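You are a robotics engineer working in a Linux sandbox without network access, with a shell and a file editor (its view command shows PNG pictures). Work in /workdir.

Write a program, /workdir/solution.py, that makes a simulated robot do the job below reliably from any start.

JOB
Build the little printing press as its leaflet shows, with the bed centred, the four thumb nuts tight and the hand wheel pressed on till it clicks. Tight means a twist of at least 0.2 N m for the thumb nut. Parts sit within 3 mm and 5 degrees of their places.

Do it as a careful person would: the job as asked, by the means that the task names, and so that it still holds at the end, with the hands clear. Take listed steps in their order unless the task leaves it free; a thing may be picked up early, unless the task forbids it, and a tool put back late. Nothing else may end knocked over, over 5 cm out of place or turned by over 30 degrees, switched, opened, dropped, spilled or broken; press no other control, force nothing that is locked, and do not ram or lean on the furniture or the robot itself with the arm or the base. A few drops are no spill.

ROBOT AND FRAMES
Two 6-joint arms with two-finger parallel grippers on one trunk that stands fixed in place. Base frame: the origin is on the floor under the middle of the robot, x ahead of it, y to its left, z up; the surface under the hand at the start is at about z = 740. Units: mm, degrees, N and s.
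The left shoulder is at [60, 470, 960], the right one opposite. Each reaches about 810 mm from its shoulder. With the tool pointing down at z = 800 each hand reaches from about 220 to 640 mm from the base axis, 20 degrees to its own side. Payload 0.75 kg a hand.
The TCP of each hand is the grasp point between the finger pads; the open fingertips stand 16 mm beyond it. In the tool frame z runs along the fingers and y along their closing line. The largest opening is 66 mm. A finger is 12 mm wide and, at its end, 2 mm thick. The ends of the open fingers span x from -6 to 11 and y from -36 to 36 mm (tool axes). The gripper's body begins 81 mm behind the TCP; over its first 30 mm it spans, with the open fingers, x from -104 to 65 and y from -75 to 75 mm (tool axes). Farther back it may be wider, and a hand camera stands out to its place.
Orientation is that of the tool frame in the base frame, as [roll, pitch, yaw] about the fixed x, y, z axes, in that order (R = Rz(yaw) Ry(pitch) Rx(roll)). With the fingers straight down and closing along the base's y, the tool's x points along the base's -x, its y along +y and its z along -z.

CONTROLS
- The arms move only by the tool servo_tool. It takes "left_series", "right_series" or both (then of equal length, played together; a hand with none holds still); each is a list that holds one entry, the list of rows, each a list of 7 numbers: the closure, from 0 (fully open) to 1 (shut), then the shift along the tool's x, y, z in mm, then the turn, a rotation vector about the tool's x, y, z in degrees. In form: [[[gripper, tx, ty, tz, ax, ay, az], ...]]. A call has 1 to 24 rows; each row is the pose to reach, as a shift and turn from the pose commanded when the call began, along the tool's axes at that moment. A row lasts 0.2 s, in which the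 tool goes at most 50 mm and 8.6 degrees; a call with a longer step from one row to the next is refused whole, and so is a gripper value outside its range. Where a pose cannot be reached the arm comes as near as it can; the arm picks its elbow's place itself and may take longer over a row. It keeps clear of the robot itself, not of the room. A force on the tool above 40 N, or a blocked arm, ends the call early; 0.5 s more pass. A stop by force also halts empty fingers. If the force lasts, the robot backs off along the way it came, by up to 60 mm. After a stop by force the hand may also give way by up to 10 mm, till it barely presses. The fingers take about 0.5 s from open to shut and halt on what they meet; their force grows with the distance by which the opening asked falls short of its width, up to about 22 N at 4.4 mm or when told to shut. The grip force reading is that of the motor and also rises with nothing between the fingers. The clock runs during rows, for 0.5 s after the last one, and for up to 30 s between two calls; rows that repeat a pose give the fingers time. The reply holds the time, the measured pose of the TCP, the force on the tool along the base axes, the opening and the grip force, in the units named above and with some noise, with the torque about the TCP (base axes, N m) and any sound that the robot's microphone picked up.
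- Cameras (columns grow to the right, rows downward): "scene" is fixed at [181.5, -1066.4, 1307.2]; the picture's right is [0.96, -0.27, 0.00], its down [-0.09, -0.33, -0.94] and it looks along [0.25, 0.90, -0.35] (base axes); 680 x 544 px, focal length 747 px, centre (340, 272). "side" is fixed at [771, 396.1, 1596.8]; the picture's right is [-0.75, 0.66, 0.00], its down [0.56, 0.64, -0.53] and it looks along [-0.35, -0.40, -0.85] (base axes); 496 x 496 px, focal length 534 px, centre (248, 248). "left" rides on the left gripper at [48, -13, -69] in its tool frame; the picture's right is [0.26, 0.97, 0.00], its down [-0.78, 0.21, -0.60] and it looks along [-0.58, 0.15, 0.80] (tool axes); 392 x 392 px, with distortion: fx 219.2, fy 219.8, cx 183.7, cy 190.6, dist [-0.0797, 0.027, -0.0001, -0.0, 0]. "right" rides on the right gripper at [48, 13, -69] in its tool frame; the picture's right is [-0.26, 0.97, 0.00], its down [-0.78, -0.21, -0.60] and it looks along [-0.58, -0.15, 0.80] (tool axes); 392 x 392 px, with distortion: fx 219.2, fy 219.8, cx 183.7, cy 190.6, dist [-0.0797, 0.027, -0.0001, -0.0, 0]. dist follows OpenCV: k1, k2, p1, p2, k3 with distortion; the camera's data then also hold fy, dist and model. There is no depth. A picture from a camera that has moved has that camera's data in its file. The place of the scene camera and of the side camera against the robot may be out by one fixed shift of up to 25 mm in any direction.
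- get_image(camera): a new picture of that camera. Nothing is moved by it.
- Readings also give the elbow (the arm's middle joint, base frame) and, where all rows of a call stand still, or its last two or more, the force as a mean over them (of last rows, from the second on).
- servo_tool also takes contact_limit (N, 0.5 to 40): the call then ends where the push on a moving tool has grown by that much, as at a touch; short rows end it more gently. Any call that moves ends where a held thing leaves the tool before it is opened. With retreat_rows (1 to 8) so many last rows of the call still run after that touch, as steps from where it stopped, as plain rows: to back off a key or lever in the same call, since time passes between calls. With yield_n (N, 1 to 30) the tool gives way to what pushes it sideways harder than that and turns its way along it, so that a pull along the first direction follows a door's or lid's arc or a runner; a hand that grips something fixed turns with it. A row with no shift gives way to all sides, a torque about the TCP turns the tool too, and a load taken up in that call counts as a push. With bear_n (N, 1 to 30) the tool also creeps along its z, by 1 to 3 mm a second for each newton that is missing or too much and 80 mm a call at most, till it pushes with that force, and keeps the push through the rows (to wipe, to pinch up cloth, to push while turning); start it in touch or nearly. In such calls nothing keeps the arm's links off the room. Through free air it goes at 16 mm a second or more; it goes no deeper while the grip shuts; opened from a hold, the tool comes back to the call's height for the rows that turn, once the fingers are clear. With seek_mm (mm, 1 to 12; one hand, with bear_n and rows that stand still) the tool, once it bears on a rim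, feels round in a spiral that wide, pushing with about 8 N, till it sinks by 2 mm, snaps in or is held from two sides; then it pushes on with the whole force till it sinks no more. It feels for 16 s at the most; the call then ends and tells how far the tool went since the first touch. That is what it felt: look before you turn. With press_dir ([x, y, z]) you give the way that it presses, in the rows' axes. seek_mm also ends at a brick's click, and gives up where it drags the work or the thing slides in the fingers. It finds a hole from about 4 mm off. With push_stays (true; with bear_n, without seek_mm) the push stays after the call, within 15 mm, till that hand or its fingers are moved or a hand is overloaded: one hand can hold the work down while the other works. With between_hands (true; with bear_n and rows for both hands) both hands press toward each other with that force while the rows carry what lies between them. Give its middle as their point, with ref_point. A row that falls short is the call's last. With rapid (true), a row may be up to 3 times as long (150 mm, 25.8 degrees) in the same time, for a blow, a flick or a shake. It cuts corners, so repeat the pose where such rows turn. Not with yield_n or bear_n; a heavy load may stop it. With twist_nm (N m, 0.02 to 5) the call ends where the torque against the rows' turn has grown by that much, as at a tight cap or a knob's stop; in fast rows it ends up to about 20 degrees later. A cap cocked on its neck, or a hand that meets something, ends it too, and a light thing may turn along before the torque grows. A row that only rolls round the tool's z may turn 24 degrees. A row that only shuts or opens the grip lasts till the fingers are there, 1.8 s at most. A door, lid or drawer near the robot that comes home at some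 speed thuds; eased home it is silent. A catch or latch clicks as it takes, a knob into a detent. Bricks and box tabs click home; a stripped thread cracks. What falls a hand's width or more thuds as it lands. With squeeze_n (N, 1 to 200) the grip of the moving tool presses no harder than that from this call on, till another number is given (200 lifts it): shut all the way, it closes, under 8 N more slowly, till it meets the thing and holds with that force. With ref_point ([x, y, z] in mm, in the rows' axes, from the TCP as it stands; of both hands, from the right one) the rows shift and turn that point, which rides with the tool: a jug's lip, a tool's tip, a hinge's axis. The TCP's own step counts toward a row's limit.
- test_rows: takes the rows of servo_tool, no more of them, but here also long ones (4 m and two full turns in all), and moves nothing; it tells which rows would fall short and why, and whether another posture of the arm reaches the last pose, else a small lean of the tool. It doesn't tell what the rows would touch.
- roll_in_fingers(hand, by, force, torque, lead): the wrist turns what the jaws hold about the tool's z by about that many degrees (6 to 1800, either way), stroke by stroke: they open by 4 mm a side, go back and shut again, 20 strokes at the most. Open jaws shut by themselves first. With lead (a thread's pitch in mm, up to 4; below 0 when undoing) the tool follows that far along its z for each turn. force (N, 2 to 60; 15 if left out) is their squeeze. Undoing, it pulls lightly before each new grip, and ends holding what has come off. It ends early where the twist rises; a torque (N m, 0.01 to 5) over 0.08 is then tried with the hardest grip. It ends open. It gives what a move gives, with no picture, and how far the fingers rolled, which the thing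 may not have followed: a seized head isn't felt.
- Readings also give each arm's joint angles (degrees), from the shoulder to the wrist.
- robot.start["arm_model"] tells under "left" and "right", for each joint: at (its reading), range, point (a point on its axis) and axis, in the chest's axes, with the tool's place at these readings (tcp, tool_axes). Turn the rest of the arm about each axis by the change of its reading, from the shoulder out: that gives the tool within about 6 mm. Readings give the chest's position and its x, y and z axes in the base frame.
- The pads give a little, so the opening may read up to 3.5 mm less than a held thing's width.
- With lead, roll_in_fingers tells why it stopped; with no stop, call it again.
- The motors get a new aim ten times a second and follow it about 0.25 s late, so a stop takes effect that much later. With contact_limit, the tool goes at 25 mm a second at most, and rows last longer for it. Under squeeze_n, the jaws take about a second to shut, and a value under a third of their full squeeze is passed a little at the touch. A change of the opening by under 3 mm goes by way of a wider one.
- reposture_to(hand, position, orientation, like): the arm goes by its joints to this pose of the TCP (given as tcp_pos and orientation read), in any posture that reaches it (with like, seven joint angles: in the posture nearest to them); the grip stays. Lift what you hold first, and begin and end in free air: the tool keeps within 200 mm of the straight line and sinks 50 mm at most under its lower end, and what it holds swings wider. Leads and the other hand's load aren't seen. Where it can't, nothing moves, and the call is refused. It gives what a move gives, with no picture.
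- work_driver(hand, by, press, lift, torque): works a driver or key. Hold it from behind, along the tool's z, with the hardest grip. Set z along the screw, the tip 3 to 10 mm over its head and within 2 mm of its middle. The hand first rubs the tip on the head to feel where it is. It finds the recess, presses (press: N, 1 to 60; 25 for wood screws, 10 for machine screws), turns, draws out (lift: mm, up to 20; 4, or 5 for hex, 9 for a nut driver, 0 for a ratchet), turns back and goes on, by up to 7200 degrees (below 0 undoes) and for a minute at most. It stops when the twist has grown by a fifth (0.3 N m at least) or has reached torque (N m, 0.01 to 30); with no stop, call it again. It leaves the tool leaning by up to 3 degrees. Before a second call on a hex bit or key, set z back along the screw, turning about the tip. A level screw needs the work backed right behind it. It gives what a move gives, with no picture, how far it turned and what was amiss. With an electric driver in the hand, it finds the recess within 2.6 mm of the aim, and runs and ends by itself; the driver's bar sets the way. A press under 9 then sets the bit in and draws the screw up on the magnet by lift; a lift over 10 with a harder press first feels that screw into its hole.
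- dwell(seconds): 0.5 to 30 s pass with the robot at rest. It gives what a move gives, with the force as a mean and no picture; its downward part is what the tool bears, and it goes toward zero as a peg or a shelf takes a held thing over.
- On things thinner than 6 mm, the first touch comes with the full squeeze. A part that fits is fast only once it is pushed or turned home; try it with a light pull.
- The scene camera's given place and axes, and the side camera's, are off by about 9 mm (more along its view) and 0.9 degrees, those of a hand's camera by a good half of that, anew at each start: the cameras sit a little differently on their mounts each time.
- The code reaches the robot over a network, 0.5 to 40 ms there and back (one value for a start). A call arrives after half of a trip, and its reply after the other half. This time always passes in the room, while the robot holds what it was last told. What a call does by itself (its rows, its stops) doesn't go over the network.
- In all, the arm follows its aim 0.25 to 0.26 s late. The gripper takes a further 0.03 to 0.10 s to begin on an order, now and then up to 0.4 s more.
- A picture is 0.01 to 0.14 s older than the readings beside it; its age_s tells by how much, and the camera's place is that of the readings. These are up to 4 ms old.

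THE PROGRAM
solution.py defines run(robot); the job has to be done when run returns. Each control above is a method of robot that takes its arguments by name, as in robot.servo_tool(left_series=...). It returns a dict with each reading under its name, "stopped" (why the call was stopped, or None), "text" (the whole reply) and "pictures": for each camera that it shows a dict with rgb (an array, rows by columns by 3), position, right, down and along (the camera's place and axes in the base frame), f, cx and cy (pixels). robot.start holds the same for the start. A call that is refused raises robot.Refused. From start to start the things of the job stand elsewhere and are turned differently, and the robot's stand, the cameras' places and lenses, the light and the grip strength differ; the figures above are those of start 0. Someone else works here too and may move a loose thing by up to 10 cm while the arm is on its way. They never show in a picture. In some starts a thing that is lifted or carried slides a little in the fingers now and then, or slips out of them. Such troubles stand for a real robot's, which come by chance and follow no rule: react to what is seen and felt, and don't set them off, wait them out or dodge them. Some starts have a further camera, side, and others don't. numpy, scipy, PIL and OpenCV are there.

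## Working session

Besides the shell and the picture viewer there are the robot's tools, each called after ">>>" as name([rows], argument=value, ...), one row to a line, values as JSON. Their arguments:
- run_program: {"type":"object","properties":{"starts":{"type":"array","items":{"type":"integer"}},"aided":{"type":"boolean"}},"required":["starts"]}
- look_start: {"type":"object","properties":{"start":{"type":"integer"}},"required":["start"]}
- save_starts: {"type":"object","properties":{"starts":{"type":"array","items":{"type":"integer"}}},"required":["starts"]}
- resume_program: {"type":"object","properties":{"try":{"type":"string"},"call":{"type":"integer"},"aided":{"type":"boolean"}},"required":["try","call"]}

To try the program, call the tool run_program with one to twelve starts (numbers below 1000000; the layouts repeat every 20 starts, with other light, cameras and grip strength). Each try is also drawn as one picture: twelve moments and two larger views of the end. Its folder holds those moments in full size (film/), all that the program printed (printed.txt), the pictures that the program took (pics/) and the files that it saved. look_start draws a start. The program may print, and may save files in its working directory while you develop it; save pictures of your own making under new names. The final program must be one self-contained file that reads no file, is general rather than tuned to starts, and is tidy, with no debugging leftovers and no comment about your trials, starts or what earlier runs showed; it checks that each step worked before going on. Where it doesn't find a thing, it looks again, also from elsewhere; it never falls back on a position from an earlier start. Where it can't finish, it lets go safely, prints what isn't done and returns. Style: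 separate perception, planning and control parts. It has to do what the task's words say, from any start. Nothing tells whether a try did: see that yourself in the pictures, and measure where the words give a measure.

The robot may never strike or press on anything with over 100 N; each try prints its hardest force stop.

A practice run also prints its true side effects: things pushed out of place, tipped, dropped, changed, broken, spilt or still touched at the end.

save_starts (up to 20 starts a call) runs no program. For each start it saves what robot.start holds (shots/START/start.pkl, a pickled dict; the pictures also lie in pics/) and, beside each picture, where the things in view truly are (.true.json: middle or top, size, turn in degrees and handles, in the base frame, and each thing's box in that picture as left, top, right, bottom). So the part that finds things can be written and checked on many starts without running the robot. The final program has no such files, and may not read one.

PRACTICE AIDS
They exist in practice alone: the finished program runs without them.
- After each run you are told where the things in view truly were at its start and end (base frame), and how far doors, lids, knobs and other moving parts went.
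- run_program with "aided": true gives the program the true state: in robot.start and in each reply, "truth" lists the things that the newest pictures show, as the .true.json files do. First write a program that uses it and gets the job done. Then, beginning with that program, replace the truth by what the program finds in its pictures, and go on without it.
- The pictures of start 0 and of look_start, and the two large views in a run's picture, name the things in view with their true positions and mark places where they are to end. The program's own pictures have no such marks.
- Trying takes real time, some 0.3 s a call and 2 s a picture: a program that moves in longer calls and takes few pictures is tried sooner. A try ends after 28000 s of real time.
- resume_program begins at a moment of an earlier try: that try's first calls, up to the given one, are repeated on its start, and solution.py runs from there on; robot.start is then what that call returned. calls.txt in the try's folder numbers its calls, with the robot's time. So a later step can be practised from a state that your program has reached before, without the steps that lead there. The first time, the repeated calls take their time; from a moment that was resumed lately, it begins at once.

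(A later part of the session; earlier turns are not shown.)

```bash
cd /workdir && cat src/b_vision.py
```

```text
# ======================================================================================================
# Perception: one picture
# ======================================================================================================

# Colours against the table's, as means and spreads of log brightness, warmth (red against blue) and tint.
PALETTE = {
    "table": ((0, 0, 0), (0.14, 0.03, 0.014)),
    "shade": ((-0.5, 0.03, 0), (0.35, 0.05, 0.025)),
    "cream": ((0.1, -0.01, -0.036), (0.18, 0.035, 0.014)),
    "white": ((0.42, -0.14, -0.027), (0.18, 0.045, 0.02)),
    "grey": ((-0.25, -0.22, -0.04), (0.26, 0.055, 0.025)),
    "black": ((-1.05, -0.19, -0.03), (0.36, 0.075, 0.04)),
    "green": ((-0.6, -0.14, -0.4), (0.35, 0.08, 0.12)),
    "red": ((-0.55, -0.12, 0.82), (0.4, 0.09, 0.22)),
    "yellow": ((-0.5, 0.75, -0.14), (0.4, 0.22, 0.09)),
}
TONES = np.array([[1 / 3, 1 / 3, 1 / 3], [0, 1, -1], [1, -1.4, 0.4]], np.float32)
CONTRASTS = np.array([[1 / 3, 1 / 3, 1 / 3], [0, 0.8, -0.8], [1, -1.4, 0.4]], np.float32)


def blurred(image, sigma):
    return cv2.GaussianBlur(image, (0, 0), sigma)


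def sample(image, places):
    places = places.astype(np.float32)
    return cv2.remap(image, places[..., 0], places[..., 1], cv2.INTER_LINEAR, borderMode=cv2.BORDER_REPLICATE)


class View:
    """A hand camera's picture, and the fitting of drawings to it. Poses here are in the camera's frame."""

    def __init__(self, picture):
        self.rgb = picture["rgb"].astype(np.float32)
        self.size = self.rgb.shape[0]
        self.focal, self.centre = np.array([picture["f"], picture["fy"]]), np.array([picture["cx"], picture["cy"]])
        self.bend = picture["dist"][:2]
        self.contrasts = blurred(self.rgb, 0.7) @ CONTRASTS.T
        self.colours, self.ridges = {}, {}
        self.random = np.random.default_rng(0)

    def pixels(self, points):
        flat = points[..., :2] / np.maximum(points[..., 2:], 1)
        square = np.minimum((flat ** 2).sum(-1, keepdims=True), 3)
        return self.centre + self.focal * flat * (1 + square * (self.bend[0] + square * self.bend[1]))

    def rays(self, pixels):
        rays = np.concatenate([(pixels - self.centre) / self.focal, np.ones_like(pixels[..., :1])], -1)
        for _ in range(4):
            rays[..., :2] += (pixels - self.pixels(rays)) / self.focal
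        return rays

    def grid(self):
        """The rays through every fourth pixel."""
        return self.rays(np.stack(np.meshgrid(*[np.arange(1.5, self.size, 4)] * 2), -1))

    def shows(self, points):
        pixels = self.pixels(points)
        return (points[:, 2] > 10) & (pixels > 4).all(1) & (pixels < (self.size - 5, self.size - 18)).all(1)

    def classify(self, table):
        """Works out how likely each pixel has each colour, given the grid's cells that should show bare table."""
        tones = np.log(blurred(self.rgb, 1.0) + 8) @ TONES.T
        coarse = cv2.resize(tones, table.shape, interpolation=cv2.INTER_AREA)
        usual = local = np.median(coarse[table] if table.sum() > 50 else coarse.reshape(-1, 3), 0)
        for spreads in ((0.5, 0.06, 0.025), (0.2, 0.05, 0.015)):
            weight = table * np.exp(-0.5 * (((coarse - local) / spreads) ** 2).sum(-1))
            local = (blurred(coarse * weight[..., None], 9) + 0.003 * usual) / (blurred(weight, 9)[..., None] + 0.003)
        self.tones = tones - cv2.resize(local.astype(np.float32), tones.shape[:2])
        odds = {name: (1 + (((self.tones - np.float32(mean)) / np.float32(spread)) ** 2).sum(-1) / 8) ** -5.5
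                / np.float32(np.prod(spread)) for name, (mean, spread) in PALETTE.items()}
        total = sum(odds.values()) + 0.05
        self.colours = {(name, 0): value / total for name, value in odds.items()}
        self.colours["steel", 0] = self.colours["white", 0] + self.colours["grey", 0]
        self.colours["dark", 0] = np.maximum(-self.tones[..., 0] / 0.9, -self.tones[..., 1] / 0.16).clip(0, 1)

    def colour(self, name, blur):
        if (name, blur) not in self.colours:
            self.colours[name, blur] = blurred(self.colours[name, 0], blur)
        return self.colours[name, blur]

    def trace(self, rows, frame):
        """Each outline point's pixel, outward normal, length per mm, and motion for a nudge of the frame."""
        points = apply(frame, rows[:, :3])
        pixels = self.pixels(points)
        slopes = np.stack([(self.pixels(points + 0.01 * axis) - pixels) * 100 for axis in frame[:3, :3].T], -1)
        along, outward = np.einsum("nij,nj->ni", slopes, rows[:, 3:6]), np.einsum("nij,nj->ni", slopes, rows[:, 6:9])
        normals = unit(along)[:, ::-1] * (1, -1)
        normals *= np.where((normals * outward).sum(1, keepdims=True) < 0, -1, 1)
        motion = np.concatenate([slopes, np.cross(rows[:, None, :3], slopes) * RAD], -1)
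        return pixels, normals, np.linalg.norm(along, axis=1), motion

    def match(self, colour, pixels, normals, weights, blur):
        """How well outlines (one in each row of pixels) have the colour inside and not outside, up to 1."""
        image, depth = self.colour(colour, blur), (0.8 + blur) * normals
        return (sample(image, pixels - depth) - sample(image, pixels + depth)).clip(-1, 1) @ (weights / weights.sum())

    def creases(self, blur):
        """How near each pixel is to a clear edge, for six directions across it: six pictures, one under the other."""
        if blur not in self.ridges:
            if blur == 1:
                slopes = [cv2.Sobel(self.contrasts, -1, dx, 1 - dx) / (4 * self.contrasts[..., :1] + 60) for dx in (1, 0)]
                sizes = [np.linalg.norm(np.cos(a) * slopes[0] + np.sin(a) * slopes[1], axis=2)
                         for a in np.float32(np.arange(6) * np.pi / 6)]
                tops = cv2.dilate(np.max(sizes, 0), np.ones((5, 5)))
                self.ridges[1] = np.vstack([size ** 2 / (size ** 2 + 0.5 * tops ** 2 + 0.05 ** 2) * 1.5 for size in sizes])
            else:
                self.ridges[blur] = blurred(self.creases(1), 0.8 * blur) * blur ** 0.6
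        return self.ridges[blur]

    def agreement(self, rows, colour, pixels, normals, lengths, blur):
        """How well outlines (one in each row of pixels) lie on edges and round their colour."""
        weights, rim = lengths * rows[:, 9], (rows[:, 10] > 0) & (rows[:, 9] > 0.35)
        score = self.match(colour, pixels[:, rim], normals[rim], weights[rim], blur) if rim.any() else 0
        if blur <= 4:
            sheets = np.round(np.arctan2(normals[:, 1], normals[:, 0]) * 6 / np.pi) % 6
            places = pixels.clip(0, self.size - 1) + np.outer(sheets, (0, self.size))
            score = 0.6 * score + sample(self.creases(blur), places) @ (weights / weights.sum())
        return score

    def search(self, rows, colour, frame, cov):
        """The nudge, among those that cov allows, that lays the outline best on the picture."""
        rows = rows[::len(rows) // 130 + 1]
        if len(rows) < 10:
            return np.zeros(6)
        pixels, normals, lengths, motion = self.trace(rows, frame)
        values, vectors = np.linalg.eigh(cov)
        root = vectors * np.sqrt(values.clip(0))
        _, sizes, ways = np.linalg.svd(motion.reshape(-1, 6) @ root / np.sqrt(len(rows)), full_matrices=False)
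        root, sizes = root @ ways[sizes > 0.5].T, sizes[sizes > 0.5]
        best = np.zeros((1, len(sizes)))
        for blur, stride in ((8, 12), (4, 6), (2, 3), (2, 2), (1, 1.5), (1, 0.7)):
            if len(sizes) and stride < max(sizes[0] * 1.3, 1):
                spread = np.minimum(1.3, (1e3 if len(best) == 1 else stride) / sizes)
                count = min(200 * len(sizes), 700) // len(best)
                draws = np.repeat(best, count, 0) + self.random.normal(size=(count * len(best), len(sizes))) * spread
                draws = np.vstack([np.zeros(len(sizes)), best, draws])
                moved = pixels + (draws @ (motion @ root).reshape(-1, len(sizes)).T).reshape(len(draws), -1, 2)
                score = self.agreement(rows, colour, moved, normals, lengths, blur) - 0.003 * (draws ** 2).sum(1)
                best = draws[np.argsort(-score)[:8]]
        return root @ best[0]

    def edges(self, pixels, normals, reach):
        """How far along each normal the nearest clear edge lies, and its contrast."""
        steps = np.arange(-reach - 1, reach + 1.01, 0.5)
        places = pixels[:, None] + steps[:, None] * normals[:, None]
        profile = sum(sample(self.contrasts, places + k * normals[:, None, ::-1] * (1, -1)) for k in (-1, 0, 1)) / 3
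        slope, steps = np.linalg.norm(profile[:, 2:] - profile[:, :-2], axis=2), steps[2:-2]
        before, here, after = slope[:, :-2], slope[:, 1:-1], slope[:, 2:]
        peaks = here * (here >= before) * (here > after)
        chosen = np.arange(len(pixels)), np.argmax(peaks * np.exp(-0.5 * (steps / reach) ** 2), 1)
        fine = 0.25 * (before - after)[chosen] / np.minimum((before - 2 * here + after)[chosen], -1e-6)
        return steps[chosen[1]] + fine.clip(-0.5, 0.5), peaks[chosen] / (profile[..., 0].mean(1) + 15)

    def fit(self, visible, colour, frame, cov, spacing=2.5):
        """Fits the outline that visible(frame) gives, starting from the frame and within cov."""
        rows, _ = visible(frame)
        step = self.search(rows, colour, frame, cov)
        rows, share = visible(nudged(frame, step))
        if np.linalg.norm(step[3:]) > 4:
            step += self.search(rows, colour, nudged(frame, step), cov / 4)
            rows, share = visible(nudged(frame, step))
        if len(rows) < 12:
            return None
        faint = 0.012 if colour == "cream" else 0.025
        for reach in (4, 3, 2.5, 2, 2):
            pixels, normals, lengths, motion = self.trace(rows, nudged(frame, step))
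            gaps, contrast = self.edges(pixels, normals, reach)
            slopes = np.einsum("ni,nij->nj", normals, motion)
            worth = rows[:, 9] * np.minimum(lengths * spacing / 4, 1.5)
            weights = worth * (contrast / faint / 4 - 0.2).clip(0, 1) / (1 + (gaps * 4 / reach) ** 2) / 0.35 ** 2
            info, pull = slopes.T @ (slopes * weights[:, None]), slopes.T @ (weights * (gaps + slopes @ step))
            step = cov @ np.linalg.solve(np.eye(6) + info @ cov, pull)
        rim = worth * rows[:, 10] + 1e-9
        support = rim @ ((np.abs(gaps) < 1.1) & (contrast > faint)) / rim.sum()
        likeness = self.match(colour, pixels[None], normals, rim * (rows[:, 9] > 0.35) + 1e-9, 1)[0]
        bias = 0.08 + 0.0008 * np.linalg.norm(apply(frame, rows[:, :3].mean(0)))
        radius = max(rows[:, :3].std(0).max() * 1.7, 8)
        temper = np.eye(6) + info * np.repeat([bias, bias / radius / RAD], 3) ** 2
        return Fit(nudged(frame, step), np.linalg.solve(temper, info), np.linalg.solve(temper, pull - info @ step),
                   support, likeness, share, 4 * rim.sum())


class Fit(collections.namedtuple("Fit", "frame info rest support likeness share length")):
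    """A fitted outline: info and rest are the normal equations for a further nudge of its frame. Support is the
    part of it that lies on edges, likeness how well its colour ends there, share how much shows (length pixels)."""

    def pull(self, expected):
        return self.rest + self.info @ offset(expected, self.frame)

    def convincing(self, margin=0.0):
        return self.support > 0.58 + margin and self.likeness > 0.2 + margin / 2


# ======================================================================================================
# Perception: the scene
# ======================================================================================================

WORK_LOW, WORK_HIGH = np.array([170.0, -365]), np.array([715.0, 520])
ORDER = ("base", "clamp", "spacer", "saddle", "rest", "wheel", "black roller", "nut", "bed", "silver roller")


def spreads(*values):
    return np.diag(np.square(values, dtype=float))


def camera_pose(picture):
    axes = np.array([picture[name] for name in ("right", "down", "along")]).T
    return pose(picture["position"], Rotation.from_matrix(axes).as_matrix())


class Thing:
    """A part, with its pose in whatever holds it: the table (None), the base, or a hand (by its name)."""

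    def __init__(self, kind, slot):
        self.kind, self.shape, self.slot = kind, SHAPES[kind], slot
        self.holder, self.local = None, np.eye(4)
        self.fit = None         # in the newest picture
        self.lost = False

    def __repr__(self):
        return self.kind


class Scene:
    """A Kalman filter over the poses of all things and the errors of both arms."""

    def __init__(self, start):
        self.linkages = {hand: Linkage(start, hand) for hand in HANDS}
        self.slots = {hand: np.arange(Linkage.SIZE) + i * Linkage.SIZE for i, hand in enumerate(HANDS)}
        self.mounts, self.looked, self.bends = {}, {}, {}
        for hand in HANDS:
            self.mounts[hand] = inverse(read_pose(start, hand)) @ camera_pose(start["pictures"][hand])
            self.looked[hand] = self.linkages[hand].angles
        self.cov = spreads(*np.tile(Linkage.SPREAD, 2))
        self.things = []
        self.finger_looks = dict.fromkeys(HANDS, 0)

    def find(self, kind):
        return [thing for thing in self.things if thing.kind == kind]

    def frame(self, item):
        """Where a thing, a hand's tool or the room (None) is."""
        if item is None:
            return np.eye(4)
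        if item in HANDS:
            return self.linkages[item].true_tool(self.linkages[item].angles)
        return self.frame(item.holder) @ item.local

    def mount(self, hand):
        return nudged(self.mounts[hand], self.linkages[hand].errors[Linkage.MOUNT])

    def camera(self, hand):
        return self.frame(hand) @ self.mount(hand)

    def gain(self, item):
        """The nudge of an item's frame for a change of the filter's state."""
        gain = np.zeros((6, len(self.cov)))
        if item in HANDS:
            if item not in self.bends or self.bends[item][0] is not self.linkages[item].angles:
                self.bends[item] = self.linkages[item].angles, self.linkages[item].sensitivity(self.linkages[item].angles)
            gain[:, self.slots[item]] = self.bends[item][1]
        elif item is not None:
            gain = carried(item.local) @ self.gain(item.holder)
            gain[:, item.slot] += np.eye(6)
        return gain

    def camera_gain(self, hand, seen):
        """The nudge of a frame that rides with the camera at the pose seen."""
        gain = carried(self.mount(hand)) @ self.gain(hand)
        gain[:, self.slots[hand][Linkage.MOUNT]] += np.eye(6)
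        return carried(seen) @ gain

    def update(self, gain, info, pull):
        across = self.cov @ gain.T
        weight = across @ np.linalg.inv(np.eye(6) + info @ gain @ across)
        change = weight @ pull
        self.cov -= weight @ info @ across.T
        self.cov = (self.cov + self.cov.T) / 2
        for hand in HANDS:
            self.linkages[hand].errors += change[self.slots[hand]]
        for thing in self.things:
            thing.local = nudged(thing.local, change[thing.slot])

    def loosen(self, thing, cov):
        self.cov[np.ix_(thing.slot, thing.slot)] += cov

    def put(self, thing, holder, local, cov):
        """Forgets what was known of a thing's pose and sets it anew."""
        thing.holder, thing.local, thing.lost = holder, local, False
        self.cov[thing.slot], self.cov[:, thing.slot] = 0, 0
        self.loosen(thing, cov)

    def hand_over(self, thing, holder):
        """Keeps a thing where it is and lets it ride with another holder from now on."""
        local = inverse(self.frame(holder)) @ self.frame(thing)
        change = np.eye(len(self.cov))
        change[thing.slot] = self.gain(thing) - carried(local) @ self.gain(holder)
        self.cov = change @ self.cov @ change.T
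        thing.holder, thing.local = holder, local

    def add(self, kind):
        thing = Thing(kind, np.arange(6) + len(self.cov))
        self.cov = np.pad(self.cov, (0, 6))
        self.things.append(thing)
        return thing

    def observe(self, hand, picture, doubted=None):
        """Takes in a picture. doubted maps things to what their covariance may have grown by."""
        linkage = self.linkages[hand]
        linkage.angles = linkage.solve(camera_pose(picture) @ inverse(self.mounts[hand]), linkage.angles, true=False)
        self.forget_play(hand)
        view, doubted = View(picture), doubted or {}
        view.classify(self.bare_table(view, hand))
        if self.finger_looks[hand] < 4 and self.linkages[hand].width > 30 and all(thing.holder != hand for thing in self.things):
            self.fit_fingers(view, hand)
        for thing in self.things:
            thing.fit = None
        for thing in sorted(self.things, key=lambda t: (t.holder != hand, t in doubted, ORDER.index(t.kind))):
            self.track(view, hand, thing, doubted.get(thing))
        self.discover(view, hand)
        return view

    def forget_play(self, hand):
        """The part of the arm's error that changes with its posture fades as it moves."""
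        kept = np.exp(-np.linalg.norm(self.linkages[hand].angles - self.looked[hand]) / 25)
        slots = self.slots[hand][Linkage.PLAY]
        self.cov[slots] *= kept
        self.cov[:, slots] *= kept
        self.cov[slots, slots] += (1 - kept ** 2) * Linkage.SPREAD[Linkage.PLAY] ** 2
        self.linkages[hand].errors[Linkage.PLAY] *= kept
        self.looked[hand] = self.linkages[hand].angles

    def fit_fingers(self, view, hand):
        rows = finger_outline(self.linkages[hand].width)

        def visible(frame):
            return rows[view.shows(apply(frame, rows[:, :3]))], 1.0

        seen = inverse(self.mount(hand))
        gain = self.gain(hand) - self.camera_gain(hand, seen)
        fit = view.fit(visible, "dark", seen, gain @ self.cov @ gain.T + spreads(0.3, 0.3, 0.3, 0, 0, 0))
        if fit and fit.support > 0.72:
            self.update(gain, fit.info / 2, fit.pull(seen) / 2)
            self.finger_looks[hand] += 1

    def screens(self, hand, besides=None):
        """What can stand in the camera's way: solids, the way into their frame, and a safety margin."""
        camera = self.camera(hand)
        return [(finger_solids(self.linkages[hand].width), self.mount(hand), 1.2)] + [
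            (thing.shape.solids, inverse(self.frame(thing)) @ camera, 0.8)
            for thing in self.things if thing is not besides and not thing.lost]

    def bare_table(self, view, hand):
        """The cells of the picture's grid that look at the table and at no known thing."""
        camera, rays = self.camera(hand), view.grid()
        drop = np.maximum(-rays @ camera[2, :3], 1e-3)
        points = (rays * ((camera[2, 3] - TABLE) / drop)[..., None]).reshape(-1, 3)
        places = apply(camera, points)[:, :2]
        bare = (places > WORK_LOW - 20).all(1) & (places < WORK_HIGH).all(1) & view.shows(points)
        bare[bare] = ~hidden(points[bare], self.screens(hand), 2)
        return bare.reshape(drop.shape)

    def visibility(self, view, shape, screens):
        def visible(frame):
            rows = shape.outline(inverse(frame)[:3, 3])
            rows = rows[~hidden(apply(frame, rows[:, :3]), [(shape.solids, inverse(frame), -0.4)])]
            points = apply(frame, rows[:, :3])
            shown = view.shows(points)
            shown[shown] = ~hidden(points[shown], screens)
            return rows[shown], rows[shown, 9].sum() / (rows[:, 9].sum() + 1e-9)
        return visible

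    def track(self, view, hand, thing, doubt):
        seen = inverse(self.camera(hand)) @ self.frame(thing)
        distance = np.linalg.norm(seen[:3, 3])
        if thing.lost or distance > 520 or not view.shows(apply(seen, thing.shape.edges[:, :3])).any():
            return
        gain = self.gain(thing) - self.camera_gain(hand, seen)
        expected = gain @ self.cov @ gain.T
        if doubt is None and thing.holder is None:
            doubt = spreads(2, 2, 0, 0, 0, 2)
        visible = self.visibility(view, thing.shape, self.screens(hand, thing))
        fit = view.fit(visible, thing.shape.colour, seen, 1.5 * expected + (0 if doubt is None else doubt),
                       thing.shape.step)
        if fit is None or fit.length < 25:
            return
        if not fit.convincing():
            thing.lost = thing.holder is None and fit.share > 0.7 and distance < 380 and not fit.convincing(-0.1)
            return
        pull = fit.pull(seen)
        surprise = pull @ np.linalg.lstsq(fit.info + fit.info @ expected @ fit.info, pull, rcond=1e-9)[0]
        if surprise > 25:
            if doubt is None or fit.share < 0.4:
                return
            self.loosen(thing, doubt * 4)
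        self.update(gain, fit.info, pull)
        thing.fit = fit

    def discover(self, view, hand):
        """Looks for the things that are not known or not where they were."""
        for kinds in (["base"], ["wheel"], ORDER):
            kinds = [kind for kind in kinds if sum(not t.lost for t in self.find(kind)) < COUNTS[kind]]
            if not kinds:
                continue
            camera, screens = self.camera(hand), self.screens(hand)
            bare = cv2.resize(self.bare_table(view, hand).astype(np.float32), (view.size,) * 2)
            found = [(kind, self.examine(view, camera, screens, kind, place))
                     for kind in kinds for place in self.patches(view, camera, bare, kind)]
            for kind, fit in sorted((f for f in found if f[1]), key=lambda f: -f[1].support - f[1].likeness):
                self.adopt(hand, kind, fit)

    @staticmethod
    def patches(view, camera, bare, kind):
        """Places on the table where the picture has much of a kind's colour."""
        shape = SHAPES[kind]
        image = blurred(view.colour(shape.colour, 1) * bare, 12 if kind in ("base", "bed") else 4)
        peaks = np.argwhere((image >= cv2.dilate(image, np.ones((21, 21)))) & (image > 0.3))
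        places = []
        for row, column in sorted(peaks, key=lambda p: -image[p[0], p[1]])[:6]:
            ray = camera[:3, :3] @ view.rays(np.array([[column, row]], float))[0]
            height = TABLE + STANDING[kind] + 0.5 * shape.solids[0].corners[:, 2].max()
            place = camera[:3, 3] + ray * (height - camera[2, 3]) / min(ray[2], -1e-3)
            if np.linalg.norm(place - camera[:3, 3]) < 470 and all(np.linalg.norm(place - p) > 20 for p in places):
                places.append(place)
        return places

    def examine(self, view, camera, screens, kind, place):
        """Tries a kind of thing in all turns near a place; returns its fit if it is convincing."""
        shape, trials = SHAPES[kind], []
        visible = self.visibility(view, shape, screens)
        span = np.ptp(shape.solids[0].corners, axis=0) * 0.4 + 4
        shifts = np.array(list(itertools.product(np.linspace(-1, 1, 11), np.linspace(-1, 1, 15), [0]))) * span
        for yaw in TURNS[kind]:
            seen = inverse(camera) @ pose((*place[:2], TABLE + STANDING[kind]), rot(Z * yaw))
            rows = shape.outline(inverse(seen)[:3, 3])
            rows = rows[(rows[:, 10] > 0) & (rows[:, 9] > 0.35)]
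            rows = rows[::len(rows) // 50 + 1]
            _, normals, lengths, _ = view.trace(rows, seen)
            scores = view.match(shape.colour, view.pixels(apply(seen, rows[:, :3] + shifts[:, None])), normals,
                                lengths * rows[:, 9], 4 if kind == "base" else 2)
            trials.append((scores.max(), seen @ pose(shifts[scores.argmax()])))
        score, seen = max(trials, key=lambda trial: trial[0])
        if score < 0.12:
            return None
        fit = view.fit(visible, shape.colour, seen, first_spread(kind), shape.step)
        return fit if fit and fit.share > 0.7 and fit.convincing(0.14) else None

    def adopt(self, hand, kind, fit):
        camera = self.camera(hand)
        frame = camera @ fit.frame
        ray = frame[:3, 3] - camera[:3, 3]
        frame = pose(frame[:3, 3] + ray * (TABLE + STANDING[kind] - frame[2, 3]) / ray[2], rot(Z * heading(frame[:3, 0])))
        others = [thing for thing in self.things if not thing.lost]
        inside = (frame[:2, 3] > WORK_LOW).all() and (frame[:2, 3] < WORK_HIGH).all()
        core = apply(frame, 0.6 * SHAPES[kind].solids[0].corners * (1, 1, 0.1) * np.array([1, 0.5, 0])[:, None, None])
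        if not inside or sum(thing.kind == kind for thing in others) == COUNTS[kind] or any(
                thing.shape.solids[0].distance(apply(inverse(self.frame(thing)), core)).min() < 2 for thing in others):
            return
        lost = [thing for thing in self.find(kind) if thing.lost]
        thing = min(lost, key=lambda t: np.linalg.norm(t.local[:3, 3] - frame[:3, 3])) if lost else self.add(kind)
        lie = 1.5 if kind in ROUND else 0.2
        self.put(thing, None, frame, spreads(40, 40, lie, lie, lie, 20))
        seen = inverse(camera) @ frame
        self.update(self.gain(thing) - self.camera_gain(hand, seen), fit.info, fit.pull(seen))
        thing.fit = fit


# The turns in which a kind is looked for: its symmetry leaves no others, or its stand holds it along y.
TURNS = {kind: range(-180, 0, 12) for kind in ("saddle", "spacer", "clamp", "rest", "bed")}
TURNS.update({"base": range(-135, -45, 9), "nut": [0], "wheel": (165, 180, 195),
              "black roller": range(135, 226, 15), "silver roller": range(135, 226, 15)})


def first_spread(kind):
    return spreads(6, 6, 3, 2, 2, 4) if kind == "base" else spreads(3, 3, 3, 2, 2, 0.1 if kind == "nut" else 5)


def hidden(points, screens, extra=0.0):
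    """Which points, in the camera's frame, lie behind any of the screens."""
    result = np.zeros(len(points), bool)
    for solids, way, margin in screens:
        inner = apply(way, points)
        for solid in solids:
            result |= solid.blocks(way[:3, 3], inner, margin + extra)
    return result
```

```bash
cd /workdir && cat src/c_plan.py src/d_arm.py
```

```text
# ======================================================================================================
# Planning
# ======================================================================================================

SIDE = {"left": 1, "right": -1}
STRETCH = 596.0                         # the wrist's greatest useful distance from its shoulder
PALM = [cuboid((-28, -75, -135), (28, 75, -81)), cuboid((-104, -25, -135), (0, 25, -81)),
        cuboid((-45, -45, -250), (45, 45, -135))]
CAMERA = cuboid((-21, -21, -24), (21, 21, 1))

# How a kind is held: its width between the pads, the room left at each side, the fingertips' height in it.
Hold = collections.namedtuple("Hold", "width room tip")
HOLDS = {"saddle": Hold(20, 8, 1), "spacer": Hold(20, 8, 11), "clamp": Hold(20, 8, 0), "rest": Hold(20, 8, 5),
         "nut": Hold(26, 7, -2.5), "bed": Hold(58, 4, -2.6), "wheel": Hold(55, 5.5, -4),
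         "black roller": Hold(32, 5, -5), "silver roller": Hold(32, 5, -5)}

Plan = collections.namedtuple("Plan", "cost grasp pick_turn place_turn")


@functools.cache
def symmetries(kind):
    """The turns that leave a kind of part as it is."""
    if kind == "nut":
        return [pose(axes=rot(Z * turn)) for turn in range(0, 360, 15)]
    flips = (0,) if kind in ("silver roller", "wheel") else (0, 180)
    rolls = range(0, 360, 6) if kind in ROUND else (0,)
    return [pose(axes=rot(Z * flip) @ rot(Y * roll)) for flip in flips for roll in rolls]


def grasps(kind):
    """Tool poses in a part's frame, each with a cost: the pads close along the part's x."""
    shifts = {"bed": (0, -20, -35), "black roller": (0, -8, 8, -14, 14), "silver roller": (0, -8, 8, -14, 14)}
    yaws = (90, -90) if kind in ("silver roller", "wheel") else (90,)
    for yaw, pitch, shift in itertools.product(yaws, (0, 8, 16, 24, 32, 40, 48, -10, -20), shifts.get(kind, (0,))):
        axes = downward(yaw, pitch)
        tip = np.array([0, shift, HOLDS[kind].tip + 4 * abs(np.sin(pitch * RAD))])
        yield abs(pitch) / 16 + abs(shift) / 15, pose(tip - axes @ TIP, axes)


class Planner:
    """Finds reachable, collision-free poses and routes in the scene as it is believed to be."""

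    def __init__(self, scene):
        self.scene = scene

    def obstacles(self, *besides):
        """Each standing thing's body, the way into its frame, and points on it."""
        result = []
        for thing in self.scene.things:
            if thing not in besides and thing.holder not in HANDS and not thing.lost:
                frame = self.scene.frame(thing)
                result.append((thing.shape.body, inverse(frame), apply(frame, thing.shape.skeleton)))
        return result

    def gripper(self, hand, width, load=None):
        extra = [Solid(apply(load.local, solid.corners)) for solid in load.shape.solids] if load else []
        return Body(finger_solids(width) + PALM + [Solid(apply(self.scene.mounts[hand], CAMERA.corners))] + extra)

    @staticmethod
    def gap(body, tool, obstacles):
        """The least distance between a body that rides with the tool and the obstacles, and its lowest point."""
        corners, way, least = apply(tool, body.corners), inverse(tool), 30.0
        low, high = corners.min(0) - least, corners.max(0) + least
        for solid, into, points in obstacles:
            points = points[(points > low).all(1) & (points < high).all(1)]
            if len(points):
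                least = min(least, body.distance(apply(way, points)), solid.distance(apply(into, corners)))
        return least, corners[:, 2].min()

    def posture(self, hand, tool):
        """Joint readings, well within their limits and with the wrist unflipped, for a pose of the tool, or None."""
        linkage = self.scene.linkages[hand]
        if linkage.stretch(tool) > STRETCH + 6:
            return None
        bearing = heading(apply(tool, linkage.wrist) - linkage.shoulder)
        yaw = wrapped(heading(np.cross(tool[:3, 1], Z)) - bearing)
        for roll in (0, 75, -75):
            angles = linkage.solve(tool, [-SIDE[hand] * bearing, 25, 85, roll, 50, SIDE[hand] * yaw])
            if angles is not None:
                angles = wrapped(angles)
                inside = np.abs(angles - linkage.limits.mean(1)) < np.ptp(linkage.limits, axis=1) / 2 - 5
                if inside.all() and abs(angles[3]) < 120 and angles[4] > 15:
                    return angles
        return None

    def strain(self, hand, tool):
        """A quick guess at how awkward a pose is for the arm."""
        linkage = self.scene.linkages[hand]
        stretch = linkage.stretch(tool)
        if not 200 < stretch < STRETCH or tool[2, 2] > -0.45:
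            return np.inf
        outward = unit((tool[:3, 3] - linkage.shoulder) * (1, 1, 0))
        twist = wrapped(heading(np.cross(tool[:3, 1], Z)) - heading(outward))
        lean = np.linalg.norm(tool[:2, 2]) + abs(np.cross(tool[:3, 2], outward)[2])
        return (max(stretch - 545, 0) / 28) ** 2 + (twist / 90) ** 2 + lean

    def best_turn(self, hand, frame, grasp, kind, obstacles, floor, bound):
        """Of the tool poses that hold a part at this frame by this grasp: the least cost below bound, and its turn."""
        body, best = self.gripper(hand, HOLDS[kind].width + 2 * HOLDS[kind].room), (bound, None)
        options = sorted(((self.strain(hand, frame @ turn @ grasp), turn) for turn in symmetries(kind)),
                         key=lambda option: option[0])
        for strain, turn in options:
            if strain >= best[0]:
                break
            tool, cost = frame @ turn @ grasp, strain
            for rise in (0, 15, 35, 60, 85):
                gap, low = self.gap(body, shifted(tool, Z * rise), obstacles)
                cost = max(cost, strain + (max(11 - gap, 0) / 3) ** 2) if gap > 1.5 and low > floor else np.inf
                if cost >= best[0]:
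                    break
            if cost < best[0] and self.posture(hand, tool) is not None:
                best = cost, turn
        return best

    def transfer(self, hand, thing, goal, upright=False):
        """The best grasp for taking a thing from where it is to the goal, or None."""
        obstacles, frame, best = self.obstacles(thing), self.scene.frame(thing), Plan(30, None, None, None)
        floor = TABLE + (5.5 if thing.kind in ROUND and frame[2, 3] > TABLE + 18.5 else 1.5)
        for cost, grasp in sorted(grasps(thing.kind), key=lambda option: option[0]):
            if cost > (0 if upright else best.cost):
                break
            pick = self.best_turn(hand, frame, grasp, thing.kind, obstacles, floor, best.cost - cost)
            if pick[1] is not None:
                place = self.best_turn(hand, goal, grasp, thing.kind, obstacles, TABLE + 1.5, best.cost - cost - pick[0])
                if place[1] is not None:
                    best = Plan(cost + pick[0] + place[0], grasp, pick[1], place[1])
        return None if best.grasp is None else best

    def within_reach(self, hand, tool):
        """The pose, drawn toward the shoulder if it is too far from it."""
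        linkage = self.scene.linkages[hand]
        inward = unit((linkage.shoulder - apply(tool, linkage.wrist)) * (1, 1, 0))
        while linkage.stretch(tool) > STRETCH and tool[2, 3] < 1200:
            tool = shifted(tool, 3 * inward)
        return tool

    def route(self, hand, target, load=None):
        """Joint-space waypoints that go up, across as low as is safe, and down to the target."""
        linkage, obstacles = self.scene.linkages[hand], self.obstacles()
        body, ends = self.gripper(hand, linkage.width, load), (self.scene.frame(hand), self.within_reach(hand, target))
        goal = self.posture(hand, ends[1])
        if goal is None:
            raise Trouble(f"the {hand} arm cannot reach {target[:3, 3].round()}")
        margin = 20 if np.linalg.norm(ends[0][:2, 3] - ends[1][:2, 3]) > 30 else 8
        for level in np.arange(min(end[2, 3] for end in ends), 1060, 12):
            lifted = [self.within_reach(hand, shifted(end, Z * max(level - end[2, 3], 0))) for end in ends]
            knots = [linkage.solve(tool, near) for tool, near in zip(lifted, (linkage.angles, goal))]
            if knots[0] is None or knots[1] is None:
                continue
            count = int(np.abs(knots[1] - knots[0]).max() / 2.5) + 2
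            checks = (self.gap(body, linkage.true_tool(angles), obstacles) for angles in np.linspace(*knots, count))
            if all(gap > margin and low > TABLE + margin + 5 for gap, low in checks):
                return self.leg(linkage, ends[0], lifted[0], linkage.angles)[1:] + self.leg(linkage, lifted[1], ends[1], goal)
        raise Trouble(f"the {hand} arm has no free way to {target[:3, 3].round()}")

    @staticmethod
    def leg(linkage, start, end, near):
        count = int(np.linalg.norm(end[:3, 3] - start[:3, 3]) / 30) + 2
        knots = [linkage.solve(pose(place, start[:3, :3]), near) for place in np.linspace(start[:3, 3], end[:3, 3], count)]
        return [knot for knot in knots if knot is not None]

    def free_places(self, hand, thing, wish, avoid=()):
        """Frames on bare table where a thing could stand with room for the fingers, the most wished-for first."""
        points = np.vstack([points[::3, :2] for _, _, points in self.obstacles(thing)] + list(avoid))
        shoulder, options = self.scene.linkages[hand].shoulder, []
        half = np.abs(thing.shape.skeleton[:, :2]).max(0)
        for x, y in itertools.product(range(215, 560, 15), range(-320, 441, 15)):
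            outward = np.array([x, y]) - shoulder[:2]
            if 260 < np.linalg.norm(outward) < 545:
                axes = rot(Z * (heading(outward) / 2 - 90))
                room = np.linalg.norm((np.abs((points - (x, y)) @ axes[:2, :2]) - half).clip(0), axis=1).min()
                if room > 22:
                    cost = np.linalg.norm(np.subtract((x, y), wish)) + 6 * max(50 - room, 0)
                    options.append((cost, pose((x, y, TABLE + LYING.get(thing.kind, STANDING[thing.kind])), axes)))
        return [frame for _, frame in sorted(options, key=lambda option: option[0])]

    def in_the_way(self, frames, shape, margin, *besides):
        """The loose things that a shape would come near as it passes through these frames."""
        def near(thing):
            points = apply(self.scene.frame(thing), thing.shape.skeleton * (1, 1, 0))
            return any(shape.solids[0].distance(apply(inverse(frame), points) * (1, 1, 0)).min() < margin for frame in frames)
        return [thing for thing in self.scene.things if thing not in besides and thing.holder is None and near(thing)]


# ======================================================================================================
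# Control: the arms
# ======================================================================================================

class Dropped(Trouble):
    """What a hand held has left it."""


class Rig:
    """Both arms: it plays their commands as rows, and every reply updates both."""

    def __init__(self, robot, linkages):
        self.robot, self.reply = robot, robot.start
        self.arms = {hand: Arm(self, linkages[hand]) for hand in HANDS}

    def call(self, control, **arguments):
        self.reply = getattr(self.robot, control)(**arguments)
        for arm in self.arms.values():
            arm.linkage.read(self.reply)
        return self.reply

    def play(self, commands, **options):
        """Plays each given arm's commanded joint angles, all in step; returns why they stopped, if they did."""
        arms = list(commands)
        steps, i = list(np.stack([[arm.command, *commands[arm]] for arm in arms], 1)), 1
        while i < len(steps):
            if max(arm.span(a, b) for arm, a, b in zip(arms, steps[i - 1], steps[i])) > 46:
                steps.insert(i, (steps[i - 1] + steps[i]) / 2)
            else:
                i += 1
        for first in range(1, len(steps), 24):
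            batch = np.array(steps[first:first + 24])
            reply = self.call("servo_tool", **options,
                              **{arm.hand + "_series": [arm.rows(batch[:, i])] for i, arm in enumerate(arms)})
            for arm, command in zip(arms, batch[-1]):
                arm.command = command
                if "commanded pose is now" in reply["text"]:
                    arm.command, arm.sense = arm.angles, np.zeros(6)
            if "left the tool" in (reply["stopped"] or ""):
                raise Dropped("a part slipped out of the fingers")
            if reply["stopped"]:
                break
        return self.reply["stopped"]


class Arm:
    """Moves a soft arm in joint space, leading each joint by the play that its friction leaves."""

    PLAY = np.array([[-0.22, -1.3, -0.42, -0.25, -0.15, -0.18], [0.22, 0.35, 0.42, 0.25, 0.15, 0.18]])
    JERK = np.array([0.04, 0.1, 0.08, 0.05, 0.04, 0.04])

    def __init__(self, rig, linkage):
        self.rig, self.linkage, self.hand = rig, linkage, linkage.hand
        self.command = self.angles
        self.play = self.PLAY.copy()
        self.sense = np.zeros(6)
        self.closure = 0.0

    @property
    def angles(self):
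        return self.linkage.angles

    @property
    def tool(self):
        return self.linkage.true_tool(self.angles)

    def span(self, start, end):
        """The length of a move between two postures, with turns counted as lengths."""
        change = offset(self.linkage.links(start)[0], self.linkage.links(end)[0])
        return max(np.linalg.norm(change[:3]), 5.5 * np.linalg.norm(change[3:]))

    def rows(self, commands):
        origin = self.linkage.links(self.command)[0]
        return [[self.closure, *offset(origin, self.linkage.links(command)[0]).tolist()] for command in commands]

    def reach(self, target, near=None):
        angles = self.linkage.solve(target, self.angles if near is None else near)
        if angles is None:
            raise Trouble(f"the {self.hand} arm cannot reach {target[:3, 3].round()}")
        return angles

    def lead(self, path):
        """The commands that draw the joints through these readings."""
        here, command, commands = self.angles, self.command, []
        for goal in path:
            moving = np.abs(goal - here) > 0.025
            self.sense = np.where(moving, np.sign(goal - here), self.sense)
            command = np.where(moving, goal + np.where(self.sense > 0, self.play[1], self.play[0]), command)
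            here = np.where(moving, goal, here)
            commands.append(command)
        return commands

    def follow(self, path, free=True, **options):
        """Goes through these readings. In free air, what the joints fall short by corrects their play."""
        before, commands = self.angles, self.lead(path)
        moved = (np.array(commands) != self.command).any(0)
        stopped = self.rig.play({self: commands}, **options)
        if free and not stopped:
            stuck = np.abs(self.angles - before) < 0.02
            short = moved * ((path[-1] - self.angles).clip(-0.6, 0.6) * 0.8 + stuck * self.sense * self.JERK)
            self.play += short * np.where([self.sense < 0, self.sense > 0], 1, 0.4)
            usual, middle = np.ptp(self.PLAY, axis=0), self.play.mean(0)
            half = (self.play[1] - self.play[0]).clip(0.5 * usual, 1.6 * usual) / 2
            self.play = np.array([middle - half, middle + half])
        return stopped

    def sweep(self, waypoints, speed=30.0):
        """Goes through joint-space waypoints, easing in and out."""
        knots = np.array([self.angles, *waypoints])
        marks = np.cumsum([0] + [self.span(a, b) + 1e-6 for a, b in zip(knots, knots[1:])])
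        count = int(marks[-1] / speed) + 3
        pace = np.minimum(np.arange(1, count + 1), np.arange(count, 0, -1)).clip(None, 2.5) ** 1.5
        stations = np.cumsum(pace) / pace.sum() * marks[-1]
        if self.follow(np.array([np.interp(stations, marks, joint) for joint in knots.T]).T):
            raise Trouble(f"the {self.hand} arm was stopped on its way: {self.rig.reply['stopped']}")

    def through(self, targets):
        path = [self.angles]
        for target in targets:
            path.append(self.reach(target, path[-1]))
        return path[1:]

    def line(self, target, step=10.0, free=True, **options):
        """Goes straight to a pose of the true tool."""
        start, count = self.tool, int(self.span(self.angles, self.reach(target)) / step) + 1
        poses = [nudged(start, share * offset(start, target)) for share in np.linspace(0, 1, count + 1)[1:]]
        return self.follow(self.through(poses), free, **options)

    def settle(self, target, slack, point=(0, 0, 0), tries=4):
        """Trims the joints that help most till a point of the tool is within slack (base axes) of its aim."""
        weights = 1 / np.array(slack, float)
        for attempt in range(tries + 1):
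            tool = self.tool
            miss = weights * np.r_[apply(target, point) - apply(tool, point), rotvec(target @ inverse(tool))]
            if np.abs(miss).max() < 1 or attempt == tries:
                return np.abs(miss).max()
            effect = self.linkage.jacobian(self.angles)
            effect[:3] += np.cross(effect[3:].T, tool[:3, :3] @ point).T * RAD
            effect *= weights[:, None]
            choices = []
            for used in list(itertools.product((0, 1), repeat=6))[1:]:
                step = np.linalg.lstsq(effect * used, miss, rcond=1e-9)[0]
                risk = self.JERK * used * np.where(step * self.sense > 0, 1, 2)
                choices.append((((miss - effect @ step) ** 2).sum() + ((effect * risk) ** 2).sum(), tuple(step)))
            if self.follow([self.angles + min(choices)[1]]):
                return np.inf

    def grip(self, width, **options):
        self.closure = float(np.clip(1 - width / OPENING, 0, 1))
        return self.rig.play({self: [self.command]}, **options)
```

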